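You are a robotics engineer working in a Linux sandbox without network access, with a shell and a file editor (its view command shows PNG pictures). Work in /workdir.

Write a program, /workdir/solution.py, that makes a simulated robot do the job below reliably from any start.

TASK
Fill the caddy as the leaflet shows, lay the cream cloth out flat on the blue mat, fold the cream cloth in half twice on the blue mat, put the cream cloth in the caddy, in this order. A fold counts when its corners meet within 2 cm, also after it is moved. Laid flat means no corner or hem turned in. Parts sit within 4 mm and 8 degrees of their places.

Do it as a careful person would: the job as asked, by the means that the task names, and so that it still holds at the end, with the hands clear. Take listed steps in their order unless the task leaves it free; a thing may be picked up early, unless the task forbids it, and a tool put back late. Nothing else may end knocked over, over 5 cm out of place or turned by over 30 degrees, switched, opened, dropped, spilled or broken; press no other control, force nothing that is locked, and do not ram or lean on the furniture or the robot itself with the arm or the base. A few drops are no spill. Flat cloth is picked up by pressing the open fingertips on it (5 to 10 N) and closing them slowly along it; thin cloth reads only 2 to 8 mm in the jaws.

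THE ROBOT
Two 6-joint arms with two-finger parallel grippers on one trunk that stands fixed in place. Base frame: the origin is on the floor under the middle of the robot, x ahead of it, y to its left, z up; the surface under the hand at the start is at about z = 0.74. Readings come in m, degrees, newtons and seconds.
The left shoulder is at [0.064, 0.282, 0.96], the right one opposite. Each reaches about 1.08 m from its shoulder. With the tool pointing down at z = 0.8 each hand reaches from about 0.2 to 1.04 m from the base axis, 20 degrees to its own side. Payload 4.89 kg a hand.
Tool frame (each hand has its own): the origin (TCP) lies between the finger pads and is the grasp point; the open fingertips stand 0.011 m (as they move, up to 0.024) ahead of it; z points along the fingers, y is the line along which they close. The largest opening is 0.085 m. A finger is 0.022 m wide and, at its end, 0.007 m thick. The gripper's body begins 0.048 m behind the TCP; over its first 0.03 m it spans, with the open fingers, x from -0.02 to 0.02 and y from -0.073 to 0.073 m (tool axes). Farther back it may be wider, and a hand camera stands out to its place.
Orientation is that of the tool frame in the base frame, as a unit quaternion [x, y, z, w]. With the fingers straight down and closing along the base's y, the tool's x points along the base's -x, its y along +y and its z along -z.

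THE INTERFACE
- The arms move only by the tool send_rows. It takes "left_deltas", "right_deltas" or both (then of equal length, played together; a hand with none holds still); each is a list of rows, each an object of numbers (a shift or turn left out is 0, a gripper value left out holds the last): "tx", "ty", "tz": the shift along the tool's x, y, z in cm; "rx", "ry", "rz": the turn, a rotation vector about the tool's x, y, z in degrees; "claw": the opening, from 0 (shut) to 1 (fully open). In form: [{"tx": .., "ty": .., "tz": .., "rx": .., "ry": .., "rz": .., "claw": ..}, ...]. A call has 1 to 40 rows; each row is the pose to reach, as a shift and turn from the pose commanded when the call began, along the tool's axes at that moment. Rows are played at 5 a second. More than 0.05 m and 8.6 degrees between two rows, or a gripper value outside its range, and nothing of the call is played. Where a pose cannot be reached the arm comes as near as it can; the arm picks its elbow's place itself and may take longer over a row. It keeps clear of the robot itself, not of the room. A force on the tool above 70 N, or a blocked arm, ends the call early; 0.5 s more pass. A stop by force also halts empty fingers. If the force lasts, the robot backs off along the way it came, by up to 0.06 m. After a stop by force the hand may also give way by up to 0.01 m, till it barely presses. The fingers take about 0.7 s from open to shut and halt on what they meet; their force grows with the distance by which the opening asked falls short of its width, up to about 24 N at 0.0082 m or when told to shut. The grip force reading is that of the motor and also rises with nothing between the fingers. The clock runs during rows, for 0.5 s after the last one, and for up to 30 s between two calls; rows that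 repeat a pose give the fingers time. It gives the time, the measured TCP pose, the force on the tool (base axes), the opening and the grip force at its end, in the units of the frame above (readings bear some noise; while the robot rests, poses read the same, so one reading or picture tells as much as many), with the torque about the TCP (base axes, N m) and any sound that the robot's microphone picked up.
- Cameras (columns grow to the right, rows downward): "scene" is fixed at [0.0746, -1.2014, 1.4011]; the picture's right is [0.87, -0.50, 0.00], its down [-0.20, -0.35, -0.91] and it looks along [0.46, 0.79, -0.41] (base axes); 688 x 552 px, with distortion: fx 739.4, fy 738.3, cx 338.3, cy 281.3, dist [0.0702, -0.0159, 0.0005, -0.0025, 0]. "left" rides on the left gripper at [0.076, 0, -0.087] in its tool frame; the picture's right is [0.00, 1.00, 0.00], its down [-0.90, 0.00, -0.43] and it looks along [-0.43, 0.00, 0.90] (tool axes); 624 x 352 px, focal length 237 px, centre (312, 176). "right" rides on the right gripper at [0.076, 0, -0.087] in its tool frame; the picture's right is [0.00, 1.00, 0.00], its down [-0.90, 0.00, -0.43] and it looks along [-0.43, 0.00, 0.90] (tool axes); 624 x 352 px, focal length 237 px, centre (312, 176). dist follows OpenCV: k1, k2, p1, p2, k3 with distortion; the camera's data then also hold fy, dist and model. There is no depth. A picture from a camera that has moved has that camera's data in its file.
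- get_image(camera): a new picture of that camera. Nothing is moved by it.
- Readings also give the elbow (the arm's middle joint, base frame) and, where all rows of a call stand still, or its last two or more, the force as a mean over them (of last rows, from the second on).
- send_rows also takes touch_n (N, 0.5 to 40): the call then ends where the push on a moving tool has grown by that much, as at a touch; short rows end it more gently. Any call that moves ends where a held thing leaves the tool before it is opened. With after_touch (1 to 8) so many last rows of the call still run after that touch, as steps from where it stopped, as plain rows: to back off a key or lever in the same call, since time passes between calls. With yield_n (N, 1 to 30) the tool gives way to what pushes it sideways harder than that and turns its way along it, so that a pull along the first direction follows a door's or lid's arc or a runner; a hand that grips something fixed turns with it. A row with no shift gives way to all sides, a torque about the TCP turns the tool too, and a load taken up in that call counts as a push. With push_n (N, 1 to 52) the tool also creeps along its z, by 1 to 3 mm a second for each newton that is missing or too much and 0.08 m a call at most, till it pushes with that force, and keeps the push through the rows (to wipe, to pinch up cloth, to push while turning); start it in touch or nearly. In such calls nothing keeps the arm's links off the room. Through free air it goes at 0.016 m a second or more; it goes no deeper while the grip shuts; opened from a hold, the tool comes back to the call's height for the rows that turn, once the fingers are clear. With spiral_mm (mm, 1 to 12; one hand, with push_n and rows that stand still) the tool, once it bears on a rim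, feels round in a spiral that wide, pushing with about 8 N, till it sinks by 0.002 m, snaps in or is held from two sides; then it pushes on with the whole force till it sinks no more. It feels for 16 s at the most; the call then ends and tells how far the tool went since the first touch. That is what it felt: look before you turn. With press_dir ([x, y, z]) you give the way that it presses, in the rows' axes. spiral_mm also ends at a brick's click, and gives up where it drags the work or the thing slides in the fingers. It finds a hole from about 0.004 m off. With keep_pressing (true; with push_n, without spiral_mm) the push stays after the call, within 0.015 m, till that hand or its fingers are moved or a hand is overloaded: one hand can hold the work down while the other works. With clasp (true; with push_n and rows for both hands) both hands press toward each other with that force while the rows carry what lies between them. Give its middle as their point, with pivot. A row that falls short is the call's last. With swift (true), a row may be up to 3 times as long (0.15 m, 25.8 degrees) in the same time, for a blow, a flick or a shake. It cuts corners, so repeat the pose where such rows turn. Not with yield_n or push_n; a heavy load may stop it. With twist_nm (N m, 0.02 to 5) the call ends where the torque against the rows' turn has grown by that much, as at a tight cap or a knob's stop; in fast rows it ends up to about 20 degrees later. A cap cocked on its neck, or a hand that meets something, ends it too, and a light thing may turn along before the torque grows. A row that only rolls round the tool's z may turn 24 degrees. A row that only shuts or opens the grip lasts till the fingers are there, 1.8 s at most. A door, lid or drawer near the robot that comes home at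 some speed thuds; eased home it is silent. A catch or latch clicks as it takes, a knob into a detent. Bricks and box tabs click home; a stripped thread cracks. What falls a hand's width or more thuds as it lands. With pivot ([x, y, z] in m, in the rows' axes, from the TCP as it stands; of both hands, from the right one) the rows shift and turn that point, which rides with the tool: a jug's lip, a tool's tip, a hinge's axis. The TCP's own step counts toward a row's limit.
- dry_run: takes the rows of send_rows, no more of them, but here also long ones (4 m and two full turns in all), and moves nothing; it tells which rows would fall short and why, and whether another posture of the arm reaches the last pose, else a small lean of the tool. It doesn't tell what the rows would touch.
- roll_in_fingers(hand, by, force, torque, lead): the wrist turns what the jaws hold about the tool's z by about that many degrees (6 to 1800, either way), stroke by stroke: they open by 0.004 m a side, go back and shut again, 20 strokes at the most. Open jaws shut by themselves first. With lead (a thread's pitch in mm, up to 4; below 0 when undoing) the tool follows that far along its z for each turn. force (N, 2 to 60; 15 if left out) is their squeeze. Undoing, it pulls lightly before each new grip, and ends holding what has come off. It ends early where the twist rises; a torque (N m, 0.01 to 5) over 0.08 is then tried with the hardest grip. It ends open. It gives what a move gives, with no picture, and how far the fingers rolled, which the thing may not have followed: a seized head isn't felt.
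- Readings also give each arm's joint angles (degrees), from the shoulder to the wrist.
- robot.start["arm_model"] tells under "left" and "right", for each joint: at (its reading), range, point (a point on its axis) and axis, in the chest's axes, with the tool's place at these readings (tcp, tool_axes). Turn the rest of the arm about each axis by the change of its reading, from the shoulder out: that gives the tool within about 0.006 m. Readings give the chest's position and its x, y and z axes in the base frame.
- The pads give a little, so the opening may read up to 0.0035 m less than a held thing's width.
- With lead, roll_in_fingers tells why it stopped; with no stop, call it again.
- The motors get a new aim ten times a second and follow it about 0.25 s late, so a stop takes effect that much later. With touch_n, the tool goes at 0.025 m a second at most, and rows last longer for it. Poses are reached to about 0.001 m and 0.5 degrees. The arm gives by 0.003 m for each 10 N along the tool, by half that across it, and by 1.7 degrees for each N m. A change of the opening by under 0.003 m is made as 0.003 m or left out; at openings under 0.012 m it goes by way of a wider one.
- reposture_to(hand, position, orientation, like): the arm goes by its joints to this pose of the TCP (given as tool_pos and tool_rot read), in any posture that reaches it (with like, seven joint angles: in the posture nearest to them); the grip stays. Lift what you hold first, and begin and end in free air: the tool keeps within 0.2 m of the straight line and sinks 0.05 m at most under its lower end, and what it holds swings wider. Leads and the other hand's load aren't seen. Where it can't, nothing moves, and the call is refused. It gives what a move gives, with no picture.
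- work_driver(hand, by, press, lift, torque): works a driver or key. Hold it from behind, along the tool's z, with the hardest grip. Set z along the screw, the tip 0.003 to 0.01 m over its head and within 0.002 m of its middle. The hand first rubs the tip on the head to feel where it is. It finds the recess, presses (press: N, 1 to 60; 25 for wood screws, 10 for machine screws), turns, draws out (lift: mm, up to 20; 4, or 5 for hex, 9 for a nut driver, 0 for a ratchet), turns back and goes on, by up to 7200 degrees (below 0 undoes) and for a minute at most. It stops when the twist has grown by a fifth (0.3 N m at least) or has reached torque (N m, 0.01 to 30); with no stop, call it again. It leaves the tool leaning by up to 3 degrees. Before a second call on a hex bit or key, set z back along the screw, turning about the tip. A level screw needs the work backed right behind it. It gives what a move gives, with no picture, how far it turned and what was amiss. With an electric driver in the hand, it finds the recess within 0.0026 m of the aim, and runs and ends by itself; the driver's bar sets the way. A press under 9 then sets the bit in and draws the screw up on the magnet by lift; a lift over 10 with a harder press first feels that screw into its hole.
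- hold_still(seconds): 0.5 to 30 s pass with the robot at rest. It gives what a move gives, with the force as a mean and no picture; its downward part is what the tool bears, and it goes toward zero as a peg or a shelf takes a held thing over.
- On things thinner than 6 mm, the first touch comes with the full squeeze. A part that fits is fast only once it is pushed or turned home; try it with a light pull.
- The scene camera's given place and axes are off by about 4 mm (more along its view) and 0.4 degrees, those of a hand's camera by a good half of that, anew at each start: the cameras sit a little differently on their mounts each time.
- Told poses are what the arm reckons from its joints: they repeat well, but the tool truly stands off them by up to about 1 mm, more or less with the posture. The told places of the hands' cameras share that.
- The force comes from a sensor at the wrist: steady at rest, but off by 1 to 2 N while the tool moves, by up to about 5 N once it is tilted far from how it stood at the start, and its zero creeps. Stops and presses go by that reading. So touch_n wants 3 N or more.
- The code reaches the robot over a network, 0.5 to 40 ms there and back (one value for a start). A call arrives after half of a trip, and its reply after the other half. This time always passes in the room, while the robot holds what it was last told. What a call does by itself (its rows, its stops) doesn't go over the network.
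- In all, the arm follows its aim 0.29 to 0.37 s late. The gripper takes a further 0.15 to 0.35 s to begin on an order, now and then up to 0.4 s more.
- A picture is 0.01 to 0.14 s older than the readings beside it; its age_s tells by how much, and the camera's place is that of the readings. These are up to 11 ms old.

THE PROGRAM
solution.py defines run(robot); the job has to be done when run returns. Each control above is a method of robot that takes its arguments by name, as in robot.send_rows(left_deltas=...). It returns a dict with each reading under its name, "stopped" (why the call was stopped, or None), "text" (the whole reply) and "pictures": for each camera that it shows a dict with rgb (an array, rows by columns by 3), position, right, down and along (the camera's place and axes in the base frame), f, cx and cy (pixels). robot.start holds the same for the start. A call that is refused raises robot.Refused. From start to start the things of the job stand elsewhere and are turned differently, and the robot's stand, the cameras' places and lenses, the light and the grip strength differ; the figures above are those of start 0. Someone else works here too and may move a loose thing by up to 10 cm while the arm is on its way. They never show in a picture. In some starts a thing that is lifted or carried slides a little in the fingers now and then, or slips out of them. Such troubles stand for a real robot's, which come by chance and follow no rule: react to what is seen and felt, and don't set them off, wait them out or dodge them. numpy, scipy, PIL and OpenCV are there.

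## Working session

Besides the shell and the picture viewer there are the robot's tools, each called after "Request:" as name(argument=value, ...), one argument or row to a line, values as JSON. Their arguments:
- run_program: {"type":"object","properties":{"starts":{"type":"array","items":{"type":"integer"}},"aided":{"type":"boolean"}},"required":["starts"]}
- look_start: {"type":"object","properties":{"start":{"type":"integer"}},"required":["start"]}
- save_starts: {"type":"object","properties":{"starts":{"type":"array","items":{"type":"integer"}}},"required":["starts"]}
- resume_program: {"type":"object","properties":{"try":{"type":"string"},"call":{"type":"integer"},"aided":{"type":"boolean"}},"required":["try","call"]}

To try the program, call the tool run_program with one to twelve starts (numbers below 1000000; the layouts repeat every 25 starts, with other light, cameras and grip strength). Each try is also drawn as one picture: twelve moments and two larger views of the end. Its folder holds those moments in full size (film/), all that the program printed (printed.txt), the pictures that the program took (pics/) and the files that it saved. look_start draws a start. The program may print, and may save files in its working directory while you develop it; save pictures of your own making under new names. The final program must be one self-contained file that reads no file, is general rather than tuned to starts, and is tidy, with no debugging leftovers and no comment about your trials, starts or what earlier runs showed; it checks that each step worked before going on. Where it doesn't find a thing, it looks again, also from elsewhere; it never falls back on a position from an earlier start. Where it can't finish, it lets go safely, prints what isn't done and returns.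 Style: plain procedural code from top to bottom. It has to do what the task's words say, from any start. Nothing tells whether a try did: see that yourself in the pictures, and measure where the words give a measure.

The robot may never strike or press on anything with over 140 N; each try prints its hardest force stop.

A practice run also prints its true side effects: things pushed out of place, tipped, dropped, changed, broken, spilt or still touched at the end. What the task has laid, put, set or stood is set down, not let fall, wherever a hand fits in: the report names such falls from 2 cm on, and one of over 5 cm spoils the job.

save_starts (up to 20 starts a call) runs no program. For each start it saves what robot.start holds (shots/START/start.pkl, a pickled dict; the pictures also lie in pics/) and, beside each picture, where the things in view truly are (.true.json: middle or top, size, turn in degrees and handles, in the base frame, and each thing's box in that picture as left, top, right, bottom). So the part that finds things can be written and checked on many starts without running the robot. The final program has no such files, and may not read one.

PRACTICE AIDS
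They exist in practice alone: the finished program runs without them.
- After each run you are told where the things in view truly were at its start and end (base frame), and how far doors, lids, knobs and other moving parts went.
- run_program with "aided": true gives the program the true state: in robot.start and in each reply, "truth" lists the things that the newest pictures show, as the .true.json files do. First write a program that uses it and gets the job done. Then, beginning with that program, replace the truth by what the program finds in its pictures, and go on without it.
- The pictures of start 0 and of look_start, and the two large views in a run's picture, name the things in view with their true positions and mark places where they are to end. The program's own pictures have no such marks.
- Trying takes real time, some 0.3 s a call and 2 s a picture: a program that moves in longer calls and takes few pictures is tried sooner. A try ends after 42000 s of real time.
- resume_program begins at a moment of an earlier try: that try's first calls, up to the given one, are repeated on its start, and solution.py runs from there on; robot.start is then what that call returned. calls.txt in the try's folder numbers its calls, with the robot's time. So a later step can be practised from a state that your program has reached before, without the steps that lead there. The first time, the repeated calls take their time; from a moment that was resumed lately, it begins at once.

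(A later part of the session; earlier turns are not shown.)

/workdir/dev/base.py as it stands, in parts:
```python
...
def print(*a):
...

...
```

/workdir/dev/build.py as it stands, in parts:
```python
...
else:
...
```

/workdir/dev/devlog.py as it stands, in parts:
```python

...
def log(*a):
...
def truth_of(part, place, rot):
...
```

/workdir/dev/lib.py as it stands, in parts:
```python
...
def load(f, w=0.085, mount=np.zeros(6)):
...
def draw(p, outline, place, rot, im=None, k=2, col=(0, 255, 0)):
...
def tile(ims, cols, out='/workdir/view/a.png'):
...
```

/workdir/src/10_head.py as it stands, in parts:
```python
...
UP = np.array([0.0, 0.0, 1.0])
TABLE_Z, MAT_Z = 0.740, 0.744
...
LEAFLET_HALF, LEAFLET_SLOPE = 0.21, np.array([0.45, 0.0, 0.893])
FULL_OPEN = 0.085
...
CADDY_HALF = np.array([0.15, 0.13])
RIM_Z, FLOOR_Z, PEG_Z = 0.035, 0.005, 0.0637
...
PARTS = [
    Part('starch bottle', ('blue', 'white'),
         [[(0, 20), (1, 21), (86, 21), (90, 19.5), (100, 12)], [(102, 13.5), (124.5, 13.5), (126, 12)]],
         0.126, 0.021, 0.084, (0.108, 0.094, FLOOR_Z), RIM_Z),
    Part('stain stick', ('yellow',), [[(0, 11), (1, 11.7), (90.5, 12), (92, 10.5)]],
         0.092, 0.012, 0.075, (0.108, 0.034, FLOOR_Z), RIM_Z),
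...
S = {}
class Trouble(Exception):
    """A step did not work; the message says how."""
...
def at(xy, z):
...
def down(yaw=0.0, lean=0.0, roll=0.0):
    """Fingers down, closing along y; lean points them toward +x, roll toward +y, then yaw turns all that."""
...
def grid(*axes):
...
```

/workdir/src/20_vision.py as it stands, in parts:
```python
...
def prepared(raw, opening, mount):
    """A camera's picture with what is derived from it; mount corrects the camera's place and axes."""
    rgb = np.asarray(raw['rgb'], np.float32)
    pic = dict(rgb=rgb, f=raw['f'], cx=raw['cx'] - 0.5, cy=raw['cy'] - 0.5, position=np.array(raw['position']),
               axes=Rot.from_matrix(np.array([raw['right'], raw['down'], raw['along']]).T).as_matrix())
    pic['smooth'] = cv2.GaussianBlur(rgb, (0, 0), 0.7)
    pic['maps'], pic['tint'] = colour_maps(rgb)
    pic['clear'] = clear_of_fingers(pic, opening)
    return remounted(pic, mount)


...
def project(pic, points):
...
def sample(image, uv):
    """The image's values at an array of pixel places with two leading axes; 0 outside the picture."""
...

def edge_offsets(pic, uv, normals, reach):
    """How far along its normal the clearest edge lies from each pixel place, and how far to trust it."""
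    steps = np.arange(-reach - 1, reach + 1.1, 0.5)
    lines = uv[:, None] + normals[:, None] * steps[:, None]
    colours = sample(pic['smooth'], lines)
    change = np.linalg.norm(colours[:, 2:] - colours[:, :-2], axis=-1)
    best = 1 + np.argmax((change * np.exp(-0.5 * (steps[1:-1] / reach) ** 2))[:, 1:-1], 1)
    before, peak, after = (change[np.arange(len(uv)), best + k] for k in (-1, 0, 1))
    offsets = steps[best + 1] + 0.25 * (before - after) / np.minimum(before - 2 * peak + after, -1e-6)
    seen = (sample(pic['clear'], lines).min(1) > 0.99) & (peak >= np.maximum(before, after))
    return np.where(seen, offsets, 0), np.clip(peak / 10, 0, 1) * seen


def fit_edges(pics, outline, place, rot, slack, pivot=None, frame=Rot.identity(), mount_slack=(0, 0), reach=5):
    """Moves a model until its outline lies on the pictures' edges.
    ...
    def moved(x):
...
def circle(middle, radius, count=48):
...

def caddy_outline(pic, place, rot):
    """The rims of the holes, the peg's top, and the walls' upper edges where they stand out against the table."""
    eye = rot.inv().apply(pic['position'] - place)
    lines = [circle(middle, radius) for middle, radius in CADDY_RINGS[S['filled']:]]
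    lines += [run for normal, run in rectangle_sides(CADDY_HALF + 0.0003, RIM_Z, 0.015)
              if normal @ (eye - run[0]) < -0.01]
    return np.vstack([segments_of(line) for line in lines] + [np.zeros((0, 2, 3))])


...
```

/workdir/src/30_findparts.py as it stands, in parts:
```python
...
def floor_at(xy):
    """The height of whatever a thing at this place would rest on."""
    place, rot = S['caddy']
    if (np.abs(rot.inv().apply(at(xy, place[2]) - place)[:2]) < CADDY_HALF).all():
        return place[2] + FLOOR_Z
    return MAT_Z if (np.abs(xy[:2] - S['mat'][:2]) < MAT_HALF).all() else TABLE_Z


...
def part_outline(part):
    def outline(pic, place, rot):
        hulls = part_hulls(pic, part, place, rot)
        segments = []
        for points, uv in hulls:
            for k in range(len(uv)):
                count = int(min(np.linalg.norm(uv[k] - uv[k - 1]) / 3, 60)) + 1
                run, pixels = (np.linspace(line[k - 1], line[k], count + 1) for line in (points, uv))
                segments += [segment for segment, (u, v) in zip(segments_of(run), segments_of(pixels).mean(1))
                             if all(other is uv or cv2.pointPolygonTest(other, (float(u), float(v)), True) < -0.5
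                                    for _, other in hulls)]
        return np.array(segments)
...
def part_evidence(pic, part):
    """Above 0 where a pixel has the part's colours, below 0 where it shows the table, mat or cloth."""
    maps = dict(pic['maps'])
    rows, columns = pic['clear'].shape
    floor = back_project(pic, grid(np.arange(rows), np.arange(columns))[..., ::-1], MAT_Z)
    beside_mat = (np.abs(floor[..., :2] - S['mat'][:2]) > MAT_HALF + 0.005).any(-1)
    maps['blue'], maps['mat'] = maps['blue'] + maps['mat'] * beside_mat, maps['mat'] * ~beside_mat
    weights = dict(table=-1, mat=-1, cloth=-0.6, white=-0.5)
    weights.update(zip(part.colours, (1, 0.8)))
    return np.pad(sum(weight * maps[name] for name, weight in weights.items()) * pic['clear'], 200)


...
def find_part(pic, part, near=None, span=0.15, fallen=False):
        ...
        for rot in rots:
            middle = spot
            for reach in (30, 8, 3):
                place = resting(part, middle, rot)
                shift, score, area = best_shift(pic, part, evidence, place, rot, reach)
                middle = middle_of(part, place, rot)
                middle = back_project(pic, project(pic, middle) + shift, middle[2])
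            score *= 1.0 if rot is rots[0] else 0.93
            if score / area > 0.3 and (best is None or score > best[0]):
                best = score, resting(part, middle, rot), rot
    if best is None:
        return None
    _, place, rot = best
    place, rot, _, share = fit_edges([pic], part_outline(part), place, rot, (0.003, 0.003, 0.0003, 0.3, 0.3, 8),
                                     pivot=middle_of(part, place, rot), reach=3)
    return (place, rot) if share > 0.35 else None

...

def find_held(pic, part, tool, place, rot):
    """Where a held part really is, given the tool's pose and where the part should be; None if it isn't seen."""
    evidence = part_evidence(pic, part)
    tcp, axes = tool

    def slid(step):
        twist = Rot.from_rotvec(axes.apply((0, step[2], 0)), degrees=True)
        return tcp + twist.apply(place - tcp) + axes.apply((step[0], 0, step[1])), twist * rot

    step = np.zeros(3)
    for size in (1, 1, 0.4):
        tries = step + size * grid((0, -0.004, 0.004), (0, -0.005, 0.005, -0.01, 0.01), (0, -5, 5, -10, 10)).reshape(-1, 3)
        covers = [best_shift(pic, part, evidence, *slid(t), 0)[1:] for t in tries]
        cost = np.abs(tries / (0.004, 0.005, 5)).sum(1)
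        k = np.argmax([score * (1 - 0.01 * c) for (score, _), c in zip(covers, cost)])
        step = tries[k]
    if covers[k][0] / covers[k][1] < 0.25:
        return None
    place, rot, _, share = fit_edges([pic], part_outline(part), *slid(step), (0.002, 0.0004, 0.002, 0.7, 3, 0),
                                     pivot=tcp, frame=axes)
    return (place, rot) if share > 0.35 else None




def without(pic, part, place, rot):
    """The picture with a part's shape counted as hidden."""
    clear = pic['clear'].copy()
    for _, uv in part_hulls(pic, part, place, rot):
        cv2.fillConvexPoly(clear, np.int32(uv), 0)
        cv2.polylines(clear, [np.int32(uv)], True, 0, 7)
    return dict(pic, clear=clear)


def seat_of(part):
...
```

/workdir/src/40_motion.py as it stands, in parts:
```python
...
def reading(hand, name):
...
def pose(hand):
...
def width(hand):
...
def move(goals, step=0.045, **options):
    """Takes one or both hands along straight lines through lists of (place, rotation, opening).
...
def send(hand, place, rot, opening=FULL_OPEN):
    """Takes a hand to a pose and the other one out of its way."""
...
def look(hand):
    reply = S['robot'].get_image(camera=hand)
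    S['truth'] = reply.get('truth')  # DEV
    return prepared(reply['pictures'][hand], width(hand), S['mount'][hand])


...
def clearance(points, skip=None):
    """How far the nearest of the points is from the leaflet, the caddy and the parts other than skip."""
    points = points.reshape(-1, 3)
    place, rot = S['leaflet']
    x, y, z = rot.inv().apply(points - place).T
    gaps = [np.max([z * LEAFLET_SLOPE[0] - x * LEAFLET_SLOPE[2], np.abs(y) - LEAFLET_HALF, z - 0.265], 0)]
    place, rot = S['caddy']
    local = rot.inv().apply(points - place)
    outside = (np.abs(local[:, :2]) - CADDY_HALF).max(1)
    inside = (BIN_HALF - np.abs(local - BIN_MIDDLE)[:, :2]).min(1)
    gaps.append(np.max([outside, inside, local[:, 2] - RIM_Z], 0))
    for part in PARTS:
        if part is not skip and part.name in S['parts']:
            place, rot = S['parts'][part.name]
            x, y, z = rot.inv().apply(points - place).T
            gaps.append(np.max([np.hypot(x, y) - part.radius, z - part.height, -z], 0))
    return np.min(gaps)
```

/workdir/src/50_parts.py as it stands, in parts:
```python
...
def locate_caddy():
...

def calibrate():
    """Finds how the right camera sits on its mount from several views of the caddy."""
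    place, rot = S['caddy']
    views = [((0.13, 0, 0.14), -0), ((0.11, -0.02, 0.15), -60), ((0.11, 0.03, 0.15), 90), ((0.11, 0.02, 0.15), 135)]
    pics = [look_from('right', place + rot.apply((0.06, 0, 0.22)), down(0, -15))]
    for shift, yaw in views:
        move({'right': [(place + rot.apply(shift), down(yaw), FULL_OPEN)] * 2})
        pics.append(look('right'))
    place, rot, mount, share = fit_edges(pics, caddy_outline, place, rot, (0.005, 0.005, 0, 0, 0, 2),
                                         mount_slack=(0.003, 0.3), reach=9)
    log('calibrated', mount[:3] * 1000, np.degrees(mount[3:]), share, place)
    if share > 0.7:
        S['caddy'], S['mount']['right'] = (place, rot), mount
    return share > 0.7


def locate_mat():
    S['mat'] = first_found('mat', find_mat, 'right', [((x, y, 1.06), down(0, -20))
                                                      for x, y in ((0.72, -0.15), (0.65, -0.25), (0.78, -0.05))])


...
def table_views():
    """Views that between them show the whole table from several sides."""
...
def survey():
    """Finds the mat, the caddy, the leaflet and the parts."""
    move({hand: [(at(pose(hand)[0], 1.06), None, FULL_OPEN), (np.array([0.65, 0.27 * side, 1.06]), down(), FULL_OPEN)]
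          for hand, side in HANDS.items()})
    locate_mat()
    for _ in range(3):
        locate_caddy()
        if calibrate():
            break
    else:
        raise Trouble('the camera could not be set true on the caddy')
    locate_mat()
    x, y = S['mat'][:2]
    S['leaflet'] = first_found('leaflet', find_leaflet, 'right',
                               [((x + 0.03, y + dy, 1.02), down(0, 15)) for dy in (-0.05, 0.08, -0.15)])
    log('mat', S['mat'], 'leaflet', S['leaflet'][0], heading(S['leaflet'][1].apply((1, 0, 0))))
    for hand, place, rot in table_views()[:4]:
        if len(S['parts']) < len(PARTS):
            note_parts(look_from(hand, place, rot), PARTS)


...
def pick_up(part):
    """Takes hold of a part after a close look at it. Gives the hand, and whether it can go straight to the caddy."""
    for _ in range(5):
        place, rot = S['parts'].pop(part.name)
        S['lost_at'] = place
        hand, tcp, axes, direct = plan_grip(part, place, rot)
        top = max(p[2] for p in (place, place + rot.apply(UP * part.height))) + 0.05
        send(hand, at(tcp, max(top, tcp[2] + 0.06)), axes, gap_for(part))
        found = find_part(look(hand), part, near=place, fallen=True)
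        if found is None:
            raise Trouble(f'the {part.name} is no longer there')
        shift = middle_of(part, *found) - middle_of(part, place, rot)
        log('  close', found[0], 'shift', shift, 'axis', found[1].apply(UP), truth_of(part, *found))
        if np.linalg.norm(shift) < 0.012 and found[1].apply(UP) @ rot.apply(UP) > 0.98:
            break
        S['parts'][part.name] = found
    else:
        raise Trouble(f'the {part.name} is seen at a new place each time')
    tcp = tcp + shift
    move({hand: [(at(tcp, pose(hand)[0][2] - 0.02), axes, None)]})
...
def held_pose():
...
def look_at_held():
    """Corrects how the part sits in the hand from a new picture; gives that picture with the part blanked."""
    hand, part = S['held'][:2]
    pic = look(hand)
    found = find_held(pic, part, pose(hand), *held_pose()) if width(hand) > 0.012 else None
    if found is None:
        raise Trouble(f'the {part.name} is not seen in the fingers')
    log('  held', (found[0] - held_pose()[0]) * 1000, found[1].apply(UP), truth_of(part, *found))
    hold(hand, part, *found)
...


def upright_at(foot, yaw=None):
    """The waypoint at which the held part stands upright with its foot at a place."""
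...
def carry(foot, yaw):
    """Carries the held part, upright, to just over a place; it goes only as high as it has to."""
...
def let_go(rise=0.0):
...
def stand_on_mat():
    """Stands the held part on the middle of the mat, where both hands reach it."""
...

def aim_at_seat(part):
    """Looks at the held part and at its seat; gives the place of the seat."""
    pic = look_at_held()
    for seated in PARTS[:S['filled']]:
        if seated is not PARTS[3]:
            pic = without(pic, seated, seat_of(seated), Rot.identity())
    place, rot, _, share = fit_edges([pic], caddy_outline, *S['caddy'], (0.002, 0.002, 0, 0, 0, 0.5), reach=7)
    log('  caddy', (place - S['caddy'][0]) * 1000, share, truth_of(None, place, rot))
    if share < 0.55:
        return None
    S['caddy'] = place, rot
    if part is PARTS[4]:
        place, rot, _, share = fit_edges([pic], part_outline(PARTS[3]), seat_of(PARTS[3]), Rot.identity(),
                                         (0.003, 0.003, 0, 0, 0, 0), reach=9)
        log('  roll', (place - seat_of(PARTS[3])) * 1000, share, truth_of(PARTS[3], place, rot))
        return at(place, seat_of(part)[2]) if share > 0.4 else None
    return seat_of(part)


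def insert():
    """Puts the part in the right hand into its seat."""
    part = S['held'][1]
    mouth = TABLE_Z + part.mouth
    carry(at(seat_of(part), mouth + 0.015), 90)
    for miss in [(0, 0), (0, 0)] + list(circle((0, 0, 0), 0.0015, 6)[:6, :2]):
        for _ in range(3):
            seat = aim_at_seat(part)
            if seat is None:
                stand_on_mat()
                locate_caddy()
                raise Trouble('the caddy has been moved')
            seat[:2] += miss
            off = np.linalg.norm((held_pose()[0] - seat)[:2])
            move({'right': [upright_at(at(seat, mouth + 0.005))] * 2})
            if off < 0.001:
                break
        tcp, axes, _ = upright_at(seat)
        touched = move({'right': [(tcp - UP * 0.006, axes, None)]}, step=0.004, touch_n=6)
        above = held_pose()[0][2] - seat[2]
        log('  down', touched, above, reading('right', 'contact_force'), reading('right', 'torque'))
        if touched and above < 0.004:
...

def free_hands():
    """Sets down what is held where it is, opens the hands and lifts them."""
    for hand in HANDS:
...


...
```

View /workdir/view/a.png

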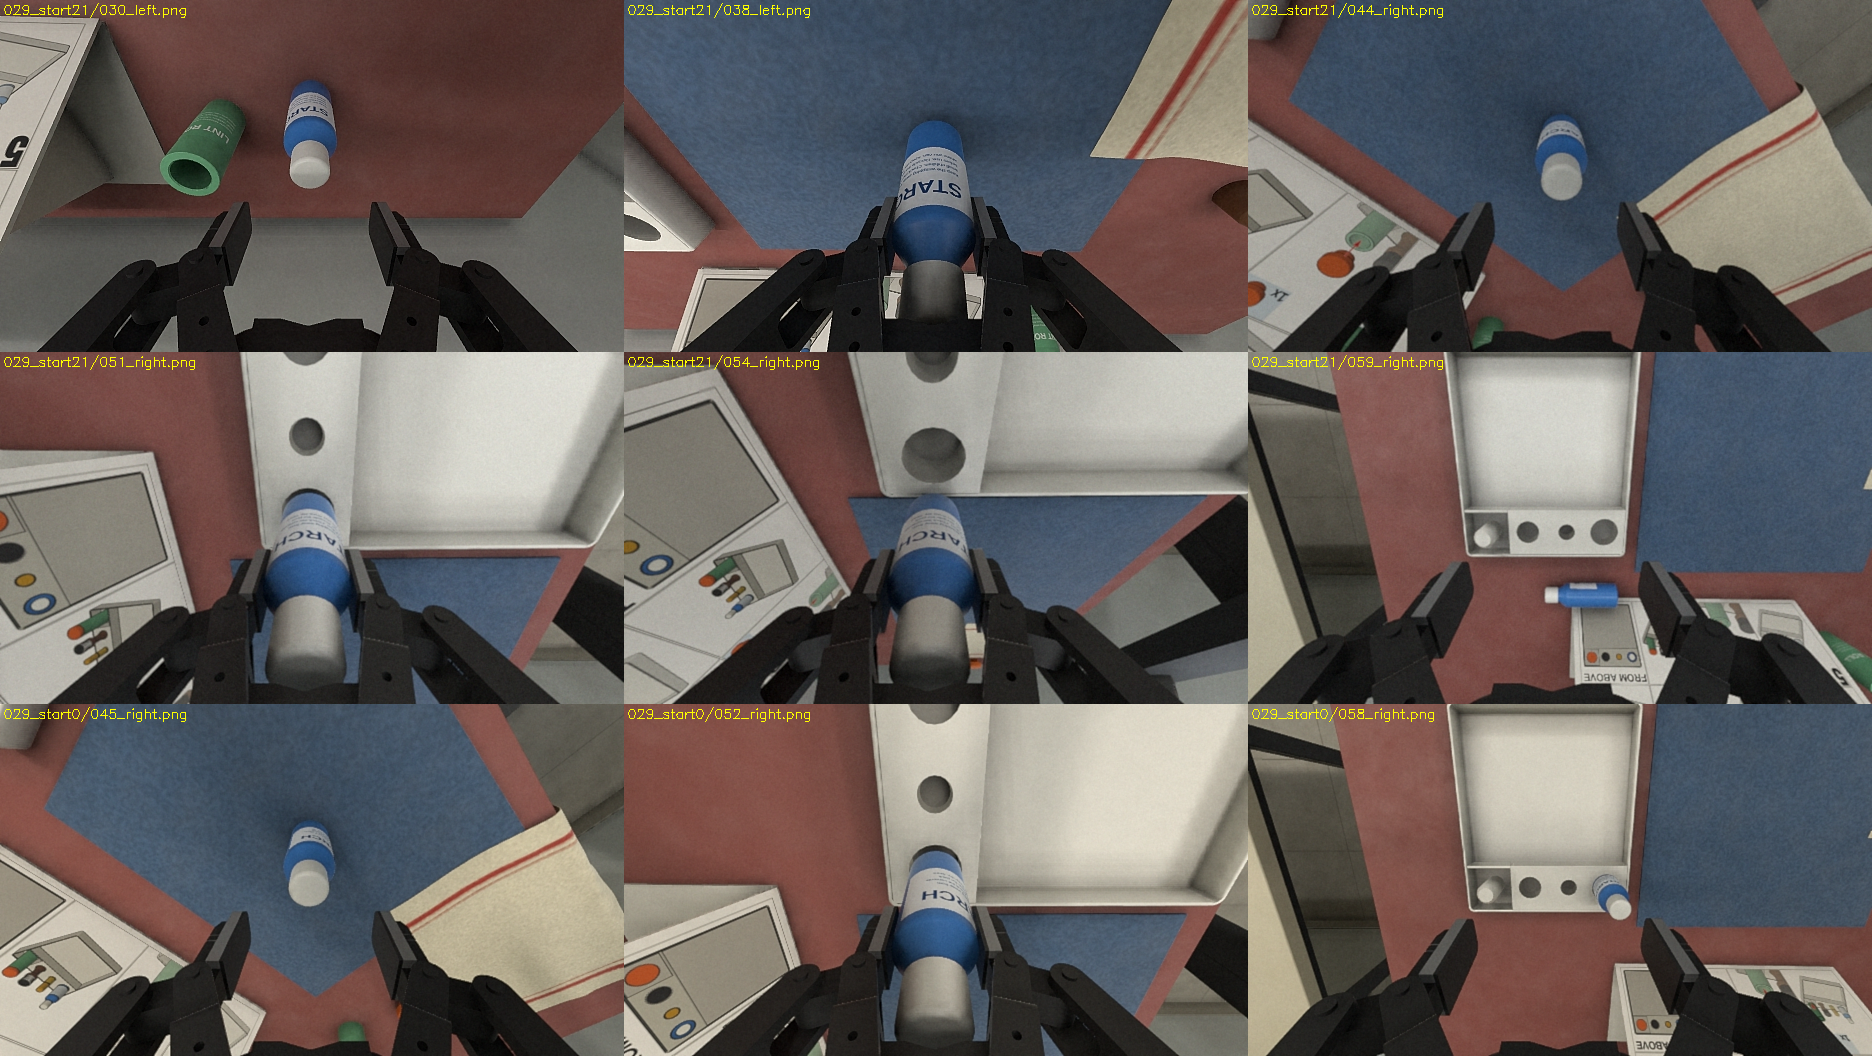

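```bash
cd /workdir; python3 - <<'E'
f='src/30_findparts.py'; s=open(f).read()
a=s.index('def find_held'); b=s.index('def without')
s=s[:a]+'''def find_held(pic, part, tool, place, rot):
    """Where a held part really is, given the tool's pose and where the part should be; None if it isn't seen.

    Between the pads it can have slid along the tool's x and z, and tipped about its y."""
    tcp, axes = tool
    pic = dict(pic, clear=np.ones_like(pic['clear']))
    pic['clear'][-36:] = 0
    segments = place + part_outline(part)(pic, place, rot) @ rot.as_matrix().T
    shifts = grid(np.arange(-0.008, 0.0081, 0.001), [0], np.arange(-0.006, 0.03, 0.001)).reshape(-1, 3)
    best = (-np.inf,)
    for tip in np.arange(-24, 25, 1.5):
        twist = Rot.from_rotvec(axes.apply((0, tip, 0)), degrees=True)
        scores = edge_scores(pic, tcp + (segments - tcp) @ twist.as_matrix().T, axes.apply(shifts))
        scores -= 0.04 * np.tanh(np.abs(shifts).sum(1) / 0.008 + abs(tip) / 8)
        k = np.argmax(scores)
        if scores[k] > best[0]:
            best = scores[k], tcp + twist.apply(place - tcp) + axes.apply(shifts[k]), twist * rot
    place, rot, _, share = fit_edges([pic], part_outline(part), *best[1:], (0.001, 0.0005, 0.001, 0.7, 1, 0),
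                                     pivot=tcp, frame=axes, reach=3)
    log('   in hand', best[0], share)
    return (place, rot) if share > 0.45 else None


'''+s[b:]
s=s.replace('''    weights = dict(table=-1''','''    place, rot = S['caddy']
    maps['white'] = maps['white'] * (np.abs((floor - place) @ rot.as_matrix())[..., :2] > CADDY_HALF + 0.02).any(-1)
    weights = dict(table=-1''')
s=s.replace('''            if score / area > 0.3 and''','''            if score / area > 0.3 and from_leaflet(middle[None]) > 0 and''')
open(f,'w').write(s)
f='src/20_vision.py'; s=open(f).read()
s=s.replace('''def edge_offsets(''','''def edge_scores(pic, segments, shifts):
    """For each shift, the share of the segments that then lie along an edge in the picture."""
    ends = project(pic, segments)
    along = ends[:, 1] - ends[:, 0]
    u, v = (along / np.maximum(np.linalg.norm(along, axis=1, keepdims=True), 1e-6)).T
    edges = sample(pic['edges'], project(pic, segments.mean(1) + shifts[:, None]))
    return (edges[..., 0] * (v * v - u * u) - 2 * edges[..., 1] * u * v).mean(1)


def edge_offsets(''')
s=s.replace('''    pic['maps'], pic['tint']''','''    du, dv = (cv2.Sobel(pic['smooth'], -1, *order) / 8 for order in ((1, 0), (0, 1)))
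    edges = np.dstack([(du * du - dv * dv).sum(-1), 2 * (du * dv).sum(-1)])
    pic['edges'] = cv2.GaussianBlur(edges / ((du * du + dv * dv).sum(-1, keepdims=True) + 30), (0, 0), 0.7)
    pic['maps'], pic['tint']''')
s=s.replace('''def caddy_outline(''','''def from_leaflet(points):
    """How far the nearest of the points is from the leaflet and its stand; below 0 inside."""
    place, rot = S['leaflet']
    x, y, z = rot.inv().apply(points - place).T
    return np.max([z * LEAFLET_SLOPE[0] - x * LEAFLET_SLOPE[2], np.abs(y) - LEAFLET_HALF, z - 0.265], 0).min()


def caddy_outline(''')
open(f,'w').write(s)
f='src/40_motion.py'; s=open(f).read()
a=s.index("    place, rot = S['leaflet']"); b=s.index("    place, rot = S['caddy']")
s=s[:a]+s[b:]
s=s.replace("    gaps.append(np.max([outside, inside, local[:, 2] - RIM_Z], 0))\n","    gaps = [from_leaflet(points), np.max([outside, inside, local[:, 2] - RIM_Z], 0).min()]\n")
s=s.replace("z - part.height, -z], 0))\n    return np.min(gaps)","z - part.height, -z], 0).min())\n    return min(gaps)")
s=s.replace("    S['truth'] = reply.get('truth')  # DEV\n","    dump(hand, reply)  # DEV\n")
open(f,'w').write(s)
E
cat >> dev/devlog.py <<'E'
def dump(hand, reply):
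    import pickle, inspect
    S['truth'] = reply.get('truth')
    S['n'] = S.get('n', 0) + 1
    d = {k: v for k, v in S.items() if k not in ('robot', 'now', 'held')}
    d['now'] = {k: v for k, v in S['now'].items() if k not in ('pictures', 'arm_model')}
    if 'held' in S: d['held'] = (S['held'][0], S['held'][1].name, *S['held'][2:])
    who = [f.function for f in inspect.stack()[2:5] if f.function != 'look_from'][0]
    pickle.dump((hand, dict(reply['pictures'][hand]), d), open(f"d{S['n']:03d}_{who}.pkl", 'wb'))
E
cat >> dev/lib.py <<'E'
import pickle
PN = {p.name: p for p in PARTS}
def undump(f):
    hand, raw, d = pickle.load(open(f, 'rb'))
    S.clear(); S.update(d); S['verbose'] = VERBOSE[0]
    if 'held' in S: S['held'] = (S['held'][0], PN[S['held'][1]], *S['held'][2:])
    return hand, prepared(raw, width(hand), S['mount'][hand])
VERBOSE = [False]
E
cat > dev/t5.py <<'E'
exec(open('/workdir/dev/lib.py').read())
import time
S['verbose']=True
ims=[]
for f,mount in (('runs/029_start21/pics/038_left.png',np.zeros(6)),('runs/029_start21/pics/051_right.png',np.r_[np.array([1.9463,2.1561,.3423])/1000,np.radians([.0013,.1155,.0472])]),('runs/029_start21/pics/054_right.png',np.r_[np.array([1.9463,2.1561,.3423])/1000,np.radians([.0013,.1155,.0472])]),('runs/029_start0/pics/052_right.png',np.r_[np.array([.12,.16,-1.16])/1000,np.radians([.2985,.1085,.0754])])):
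    p0=load(f,.04); p=load(f,.04,mount)
    A=Rot.from_matrix(p0['axes'])*Rot.from_matrix(np.array([[0,1,0],[-.9,0,-.43],[-.43,0,.9]]).T).inv()
    tcp=p0['position']-A.apply([.076,0,-.087])
    t=time.time(); foot=tcp-UP*.084; r=find_held(p,PARTS[0],(tcp,A),foot,Rot.identity()); print(time.time()-t)
    if r: print(A.inv().apply(r[0]-foot)*1000,r[1].apply(UP)); ims.append(draw(p,part_outline(PARTS[0]),*r,k=2)[180:,450:800])
tile(ims,4)
E
python3 dev/t5.py; python3 -c "
import json;print(json.load(open('/workdir/runs/029_start21/pics/038_left.json')))"
```

```text
   0.0    in hand 0.3936 0.462
0.2219860553741455
[-5.5613 -0.2432 20.7512] [0.0165 0.0019 0.9999]
   0.0    in hand 0.4951 0.3825
0.1911931037902832
   0.0    in hand 0.4875 0.7799
0.2172837257385254
[-34.5162   0.0488   9.903 ] [-0.0012 -0.3941  0.919 ]
   0.0    in hand 0.561 0.4088
0.188429594039917
{'position': [0.5314, -0.0851, 0.9124], 'right': [-0.0023, 1.0, -0.0058], 'down': [0.7618, 0.0056, 0.6478], 'along': [0.6478, -0.0029, -0.7618], 'f': 236.9, 'cx': 312.0, 'cy': 176.0, 'age_s': 0.049}
```

View /workdir/view/a.png

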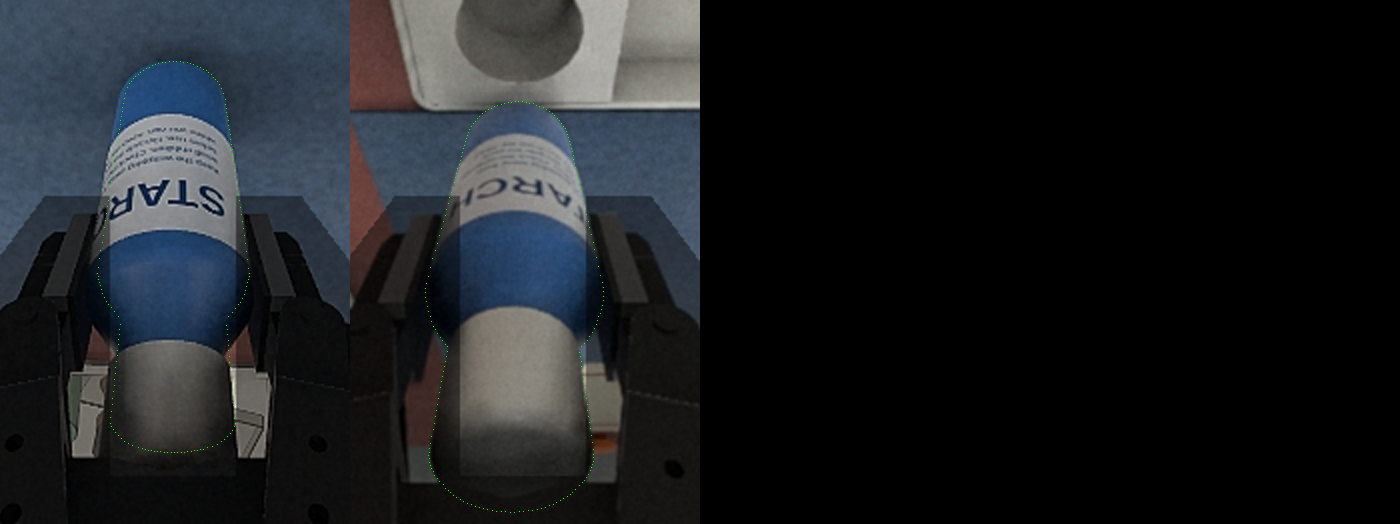

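```bash
cd /workdir; sed -i 's/return (place, rot) if share > 0.45 else None/return (place, rot) if share > 0.25 else None/' src/30_findparts.py; python3 dev/t5.py; cat > dev/t6.py <<'E'
exec(open('/workdir/dev/lib.py').read())
for s,m in ((13,(.625,-.105)),(21,(.625,-.105)),(24,(.625,-.055))):
    P=[load(f) for f in sorted(glob.glob(f'runs/028_start{s}/pics/*left.png'))[1:5]]
    for Q in (P,P[2:],P[2:3],P[3:]):
        p,rot,mount,share=fit_edges(Q,mat_outline,at(m,MAT_Z),Rot.identity(),(.0007,.0007,0,0,0,0),mount_slack=(0.003,0.3),reach=7)
        print(s,(p-at(m,MAT_Z))*1000,mount[:3]*1000,np.degrees(mount[3:]),share)
E
python3 dev/t6.py
```

```text
   0.0    in hand 0.3936 0.462
0.18587970733642578
[-5.5613 -0.2432 20.7512] [0.0165 0.0019 0.9999]
   0.0    in hand 0.4951 0.3825
0.17398643493652344
[-1.4091 -0.4676 22.9079] [-0.0031  0.0771  0.997 ]
   0.0    in hand 0.4875 0.7799
0.2041332721710205
[-34.5162   0.0488   9.903 ] [-0.0012 -0.3941  0.919 ]
   0.0    in hand 0.561 0.4088
0.18688035011291504
[ 0.0793 -0.3367 16.0067] [-0.0048  0.0972  0.9953]
13 [0.3374 0.5655 0.    ] [ 0.1597  0.1016 -0.9532] [ 0.0657  0.0101 -0.1087] 0.6644144144144144
13 [0.25   0.7538 0.    ] [-0.8435 -0.4149 -0.9442] [0.0318 0.1063 0.0241] 0.7195121951219512
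13 [0.0524 0.0779 0.    ] [-1.4332 -0.884  -0.8642] [0.0048 0.0852 0.0309] 0.7938931297709924
13 [0.0468 0.0258 0.    ] [-0.8591  0.6765 -0.6671] [ 0.0653  0.1106 -0.0757] 0.7155172413793104
21 [ 1.1491 -0.0121  0.    ] [ 2.9112  2.6736 -7.2942] [ 0.2558 -0.1891 -0.0375] 0.7934065934065934
21 [0.9739 0.2289 0.    ] [ 1.6982  2.1162 -7.3704] [ 0.2268 -0.0681  0.0236] 0.8137651821862348
21 [ 0.0101 -0.0601  0.    ] [ 1.1109  0.5177 -7.5935] [ 0.161  -0.0265 -0.0265] 0.916030534351145
21 [-0.0357  0.0062  0.    ] [ 0.6895  2.1449 -7.2659] [ 0.1953 -0.0874  0.091 ] 0.8448275862068966
24 [ 0.4405 -0.1426  0.    ] [-0.7999  0.1869 -1.1714] [-0.1365 -0.2617 -0.0315] 0.7292110874200426
24 [ 0.4537 -0.0679  0.    ] [-1.2505  0.3362 -1.2223] [-0.105  -0.2202  0.0404] 0.7327935222672065
24 [-0.0256  0.0575  0.    ] [-1.0455  0.6087 -1.4098] [-0.0128 -0.2077  0.0594] 0.7633587786259542
24 [0.1114 0.0059 0.    ] [-2.048   0.4502 -1.2079] [-0.087  -0.1657  0.049 ] 0.6982758620689655
```

View /workdir/view/a.png

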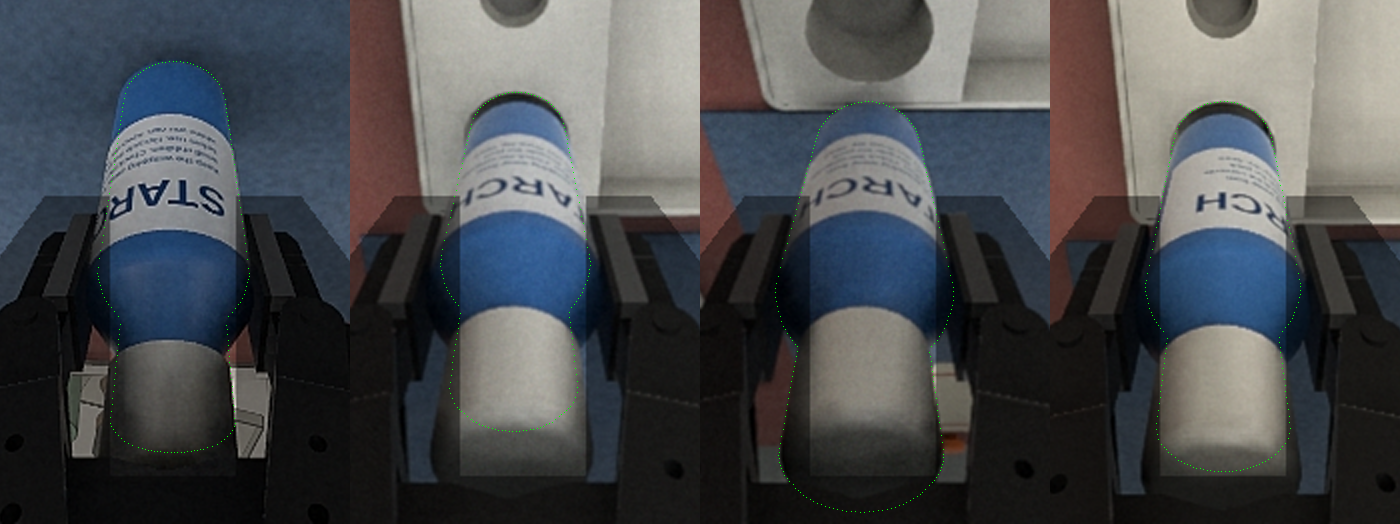

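```bash
cd /workdir; python3 - <<'E'
f='src/30_findparts.py'; s=open(f).read()
s=s.replace('''        segments = []
        for points, uv in hulls:
            for k''','''        from_above = rot.inv().apply(pic['position'] - place)[2] > part.height
        segments = []
        for points, uv in hulls:
            others = [] if from_above and uv is hulls[-1][1] else [other for _, other in hulls if other is not uv]
            for k''')
s=s.replace('''                             if all(other is uv or cv2.pointPolygonTest(other, (float(u), float(v)), True) < -0.5
                                    for _, other in hulls)]''','''                             if all(cv2.pointPolygonTest(other, (float(u), float(v)), True) < -0.5 for other in others)]''')
s=s.replace("pic['clear'][-36:] = 0","pic['clear'][-64:] = 0")
s=s.replace("if share > 0.25 else None\n\n\ndef without","if share > 0.45 else None\n\n\ndef without")
open(f,'w').write(s)
f='src/20_vision.py'; s=open(f).read()
s=s.replace("edges = sample(pic['edges'], project","edges = sample(pic['edges'] * pic['clear'][..., None], project")
open(f,'w').write(s)
f='src/50_parts.py'; s=open(f).read()
a=s.index('def calibrate'); b=s.index('def locate_mat')
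s=s[:a]+'''def calibrate(hand, outline, place, rot, slack, views):
    """Finds how a camera sits on its mount from views of a known thing. Gives that thing's pose, or None."""
    send(hand, place + rot.apply(views[0][0]), views[0][1])
    pics = []
    for shift, axes in views:
        move({hand: [(place + rot.apply(shift), axes, FULL_OPEN)] * 2})
        pics.append(look(hand))
    place, rot, mount, share = fit_edges(pics, outline, place, rot, slack, mount_slack=(0.003, 0.3), reach=9)
    log('calibrated', hand, mount[:3] * 1000, np.degrees(mount[3:]), share, place)
    if share > 0.6:
        S['mount'][hand] = mount
        return place, rot


'''+s[b:]
s=s.replace('''        if calibrate():
            break
''','''        caddy = calibrate('right', caddy_outline, *S['caddy'], (0.005, 0.005, 0, 0, 0, 2),
                          [((0.06, 0, 0.22), down(0, -15)), ((0.11, -0.02, 0.15), down(-60)), ((0.13, 0, 0.14), down()),
                           ((0.11, 0.03, 0.15), down(90)), ((0.11, 0.02, 0.15), down(135))])
        if caddy:
            S['caddy'] = caddy
            break
''')
s=s.replace('''    for hand, place, rot in table_views()[:4]:''','''    calibrate('left', mat_outline, S['mat'], Rot.identity(), (0.0007, 0.0007, 0, 0, 0, 0),
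              [((0, 0.05, 0.24), down(0, -20)), ((0, 0.02, 0.19), down(-90, -10)), ((0, 0.02, 0.19), down(-45, 5))])
    for hand, place, rot in table_views()[:4]:''')
a=s.index('def aim_at_seat'); b=s.index('def free_hands')
s=s[:a]+'''def aim_at_seat(part):
    """Looks at the held part and at its seat; gives the place of the seat, or None if the caddy has been moved."""
    pic = look_at_held()
    for seated in PARTS[:min(S['filled'], 3)]:
        pic = without(pic, seated, seat_of(seated), Rot.identity())
    place, rot, _, share = fit_edges([pic], caddy_outline, *S['caddy'], (0.002, 0.002, 0, 0, 0, 0.5), reach=7)
    log('  caddy', (place - S['caddy'][0]) * 1000, share, truth_of(None, place, rot))
    if share < 0.55:
        return None
    S['caddy'] = place, rot
    if part is PARTS[4]:
        place, rot, _, share = fit_edges([pic], part_outline(PARTS[3]), seat_of(PARTS[3]), Rot.identity(),
                                         (0.003, 0.003, 0, 0, 0, 0), reach=9)
        log('  roll', (place - seat_of(PARTS[3])) * 1000, share, truth_of(PARTS[3], place, rot))
        return at(place, seat_of(part)[2]) if share > 0.4 else None
    return seat_of(part)


def insert():
    """Puts the part in the right hand into its seat, aiming from over the caddy's plain floor."""
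    part = S['held'][1]
    mouth = TABLE_Z + part.mouth
    beside = S['caddy'][1].apply((-0.075, -0.2 * part.seat[1], 0))
    carry(at(seat_of(part) + beside, mouth + 0.015), 90)
    for miss in [np.zeros(3)] * 2 + list(circle((0, 0, 0), 0.0015, 6)[:6]):
        move({'right': [upright_at(at(seat_of(part) + beside, mouth + 0.015))]}, step=0.02)
        seat = aim_at_seat(part)
        if seat is None:
            stand_on_mat()
            locate_caddy()
            raise Trouble('the caddy has been moved')
        move({'right': [upright_at(at(seat + miss, mouth + rise)) for rise in (0.015, 0.008)]}, step=0.02)
        touched = move({'right': [upright_at(seat + miss - UP * 0.012)]}, step=0.004, touch_n=6)
        above = held_pose()[0][2] - seat[2]
        log('  down', touched, above, reading('right', 'contact_force'), reading('right', 'torque'))
        if touched and above < 0.005:
            let_go()
            return
        move({'right': [(pose('right')[0] + UP * (mouth + 0.012 - held_pose()[0][2]), None, None)]}, step=0.01)
    stand_on_mat()
    raise Trouble(f'the {part.name} does not go in')


'''+s[b:]
s=s.replace('''    if found is None:
        raise Trouble(f'the {part.name} is not seen in the fingers')
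''','''    if width(hand) < 0.012:
        raise Trouble(f'the {part.name} is no longer in the fingers')
    if found is None: log('  NOT SEEN in hand')  # DEV
    found = found or held_pose()
''').replace("*held_pose()) if width(hand) > 0.012 else None","*held_pose())")
open(f,'w').write(s)
E
python3 dev/build.py dev
```

```text
977 lines
```

Request:
run_program(
  starts=[0,3,5,21],
  aided=true,
)

```text
start 0: the program ran to its end; ended at 1166 s after 706 calls; force stops 0; side effects: none; picture: runs/030_start0/film.png
truly, at the start (base frame, m): blue starch bottle middle [0.763, 0.145, 0.803], turned -95.0 degrees; yellow stain stick middle [0.696, 0.334, 0.787], turned -57.0 degrees; round clothes brush middle [0.938, 0.296, 0.793], turned -40.0 degrees; green lint roll middle [0.872, 0.211, 0.79], turned 38.0 degrees; orange stopper middle [0.758, 0.224, 0.752], turned -1.0 degrees; cream cloth middle [0.574, 0.237, 0.74], its own corners [[0.449, 0.427, 0.741], [0.446, 0.09, 0.697], [0.691, 0.053, 0.745], [0.725, 0.392, 0.741]], 99% lying open; blue mat top [0.675, -0.105, 0.744], turned -90.0 degrees; caddy top [0.623, -0.475, 0.744], turned -90.0 degrees; caddy middle [0.66, -0.475, 0.772], turned -90.0 degrees
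truly, at the end (base frame, m): blue starch bottle middle [0.768, -0.382, 0.808], turned -50.0 degrees; yellow stain stick middle [0.768, -0.442, 0.791], turned -12.0 degrees; round clothes brush middle [0.768, -0.502, 0.798], turned 5.0 degrees; green lint roll middle [0.677, -0.086, 0.794], turned 173.0 degrees; orange stopper middle [0.758, 0.224, 0.752], turned -1.0 degrees; cream cloth middle [0.574, 0.237, 0.74], its own corners [[0.449, 0.427, 0.741], [0.446, 0.09, 0.697], [0.691, 0.053, 0.745], [0.725, 0.392, 0.741]], 99% lying open; blue mat top [0.675, -0.105, 0.744], turned -90.0 degrees; caddy top [0.623, -0.475, 0.744], turned -90.0 degrees; leaflet middle [1.03, -0.142, 0.873], turned -91.0 degrees; caddy middle [0.66, -0.475, 0.772], turned -90.0 degrees
Not done: the lint roll could not be put in

start 3: the program ran to its end; ended at 786 s after 455 calls; force stops 0; side effects: none; picture: runs/030_start3/film.png
truly, at the start (base frame, m): blue starch bottle middle [0.954, 0.144, 0.803], turned -94.0 degrees; yellow stain stick middle [0.859, 0.247, 0.786], turned 133.0 degrees; round clothes brush middle [0.648, 0.442, 0.793], turned -176.0 degrees; green lint roll middle [0.838, 0.319, 0.79], turned -29.0 degrees; orange stopper middle [0.938, 0.276, 0.752], turned 30.0 degrees; cream cloth middle [0.638, 0.274, 0.752], its own corners [[0.55, 0.393, 0.743], [0.557, 0.166, 0.741], [0.689, 0.156, 0.741], [0.715, 0.388, 0.741]], 41% lying open; blue mat top [0.725, -0.055, 0.744], turned -90.0 degrees; caddy top [0.673, -0.425, 0.744], turned -90.0 degrees; caddy middle [0.71, -0.425, 0.772], turned -90.0 degrees
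truly, at the end (base frame, m): blue starch bottle middle [0.818, -0.331, 0.808], turned -49.0 degrees; yellow stain stick middle [0.818, -0.39, 0.791], turned 178.0 degrees; round clothes brush middle [0.818, -0.453, 0.798], turned -132.0 degrees; green lint roll middle [0.724, -0.037, 0.794], turned 97.0 degrees; orange stopper middle [0.938, 0.276, 0.752], turned 30.0 degrees; cream cloth middle [0.645, 0.252, 0.751], its own corners [[0.55, 0.395, 0.743], [0.542, 0.159, 0.741], [0.689, 0.159, 0.742], [0.738, 0.356, 0.741]], 45% lying open; blue mat top [0.725, -0.055, 0.744], turned -90.0 degrees; caddy top [0.673, -0.425, 0.744], turned -90.0 degrees; caddy middle [0.71, -0.425, 0.772], turned -90.0 degrees
Not done: the lint roll could not be put in

start 5: the program ran to its end; ended at 981 s after 615 calls; force stops 0; side effects: none; picture: runs/030_start5/film.png
truly, at the start (base frame, m): blue starch bottle middle [0.745, 0.168, 0.803], turned 101.0 degrees; yellow stain stick middle [0.758, 0.246, 0.786], turned 139.0 degrees; round clothes brush middle [0.694, 0.237, 0.793], turned -69.0 degrees; green lint roll middle [0.801, 0.325, 0.79], turned 36.0 degrees; orange stopper middle [0.671, 0.323, 0.752], turned -93.0 degrees; cream cloth middle [0.519, 0.226, 0.739], its own corners [[0.395, 0.396, 0.7], [0.393, 0.056, 0.717], [0.662, 0.062, 0.745], [0.645, 0.403, 0.741]], 96% lying open; blue mat top [0.625, -0.105, 0.744], turned -90.0 degrees; caddy top [0.573, -0.475, 0.744], turned -90.0 degrees; caddy middle [0.61, -0.475, 0.772], turned -90.0 degrees; leaflet middle [0.961, -0.025, 0.873], turned -99.0 degrees
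truly, at the end (base frame, m): blue starch bottle middle [0.717, -0.382, 0.808], turned 147.0 degrees; yellow stain stick middle [0.718, -0.441, 0.791], turned -176.0 degrees; round clothes brush middle [0.719, -0.503, 0.798], turned -23.0 degrees; green lint roll middle [0.624, -0.085, 0.794], turned 54.0 degrees; orange stopper middle [0.671, 0.323, 0.752], turned -93.0 degrees; cream cloth middle [0.519, 0.226, 0.739], its own corners [[0.395, 0.396, 0.7], [0.393, 0.056, 0.717], [0.662, 0.062, 0.745], [0.645, 0.403, 0.741]], 96% lying open; blue mat top [0.625, -0.105, 0.744], turned -90.0 degrees; caddy top [0.573, -0.475, 0.744], turned -90.0 degrees; leaflet middle [0.961, -0.025, 0.873], turned -99.0 degrees; caddy middle [0.61, -0.475, 0.772], turned -90.0 degrees
Not done: the lint roll could not be put in

start 21: the program ran to its end; ended at 1174 s after 708 calls; force stops 0; side effects: none; picture: runs/030_start21/film.png
truly, at the start (base frame, m): blue starch bottle middle [0.934, 0.172, 0.803], turned -62.0 degrees; yellow stain stick middle [0.771, 0.436, 0.786], turned -109.0 degrees; round clothes brush middle [0.698, 0.218, 0.793], turned 28.0 degrees; green lint roll middle [0.957, 0.076, 0.79], turned -91.0 degrees; orange stopper middle [0.595, 0.416, 0.752], turned 158.0 degrees; cream cloth middle [0.522, 0.228, 0.74], its own corners [[0.395, 0.409, 0.717], [0.393, 0.069, 0.707], [0.652, 0.051, 0.745], [0.663, 0.393, 0.741]], 99% lying open; blue mat top [0.625, -0.105, 0.744], turned -90.0 degrees; caddy top [0.573, -0.475, 0.744], turned -90.0 degrees; leaflet middle [0.954, -0.219, 0.873], turned -91.0 degrees; caddy middle [0.61, -0.475, 0.772], turned -90.0 degrees
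truly, at the end (base frame, m): blue starch bottle middle [0.718, -0.382, 0.808], turned -17.0 degrees; yellow stain stick middle [0.718, -0.442, 0.791], turned -64.0 degrees; round clothes brush middle [0.719, -0.503, 0.798], turned 74.0 degrees; green lint roll middle [0.626, -0.086, 0.794], turned 23.0 degrees; orange stopper middle [0.595, 0.416, 0.752], turned 158.0 degrees; cream cloth middle [0.522, 0.228, 0.74], its own corners [[0.395, 0.409, 0.717], [0.393, 0.069, 0.707], [0.652, 0.051, 0.745], [0.663, 0.393, 0.741]], 99% lying open; blue mat top [0.625, -0.105, 0.744], turned -90.0 degrees; caddy top [0.573, -0.475, 0.744], turned -90.0 degrees; leaflet middle [0.954, -0.219, 0.873], turned -91.0 degrees; caddy middle [0.61, -0.475, 0.772], turned -90.0 degrees
Not done: the lint roll could not be put in
```

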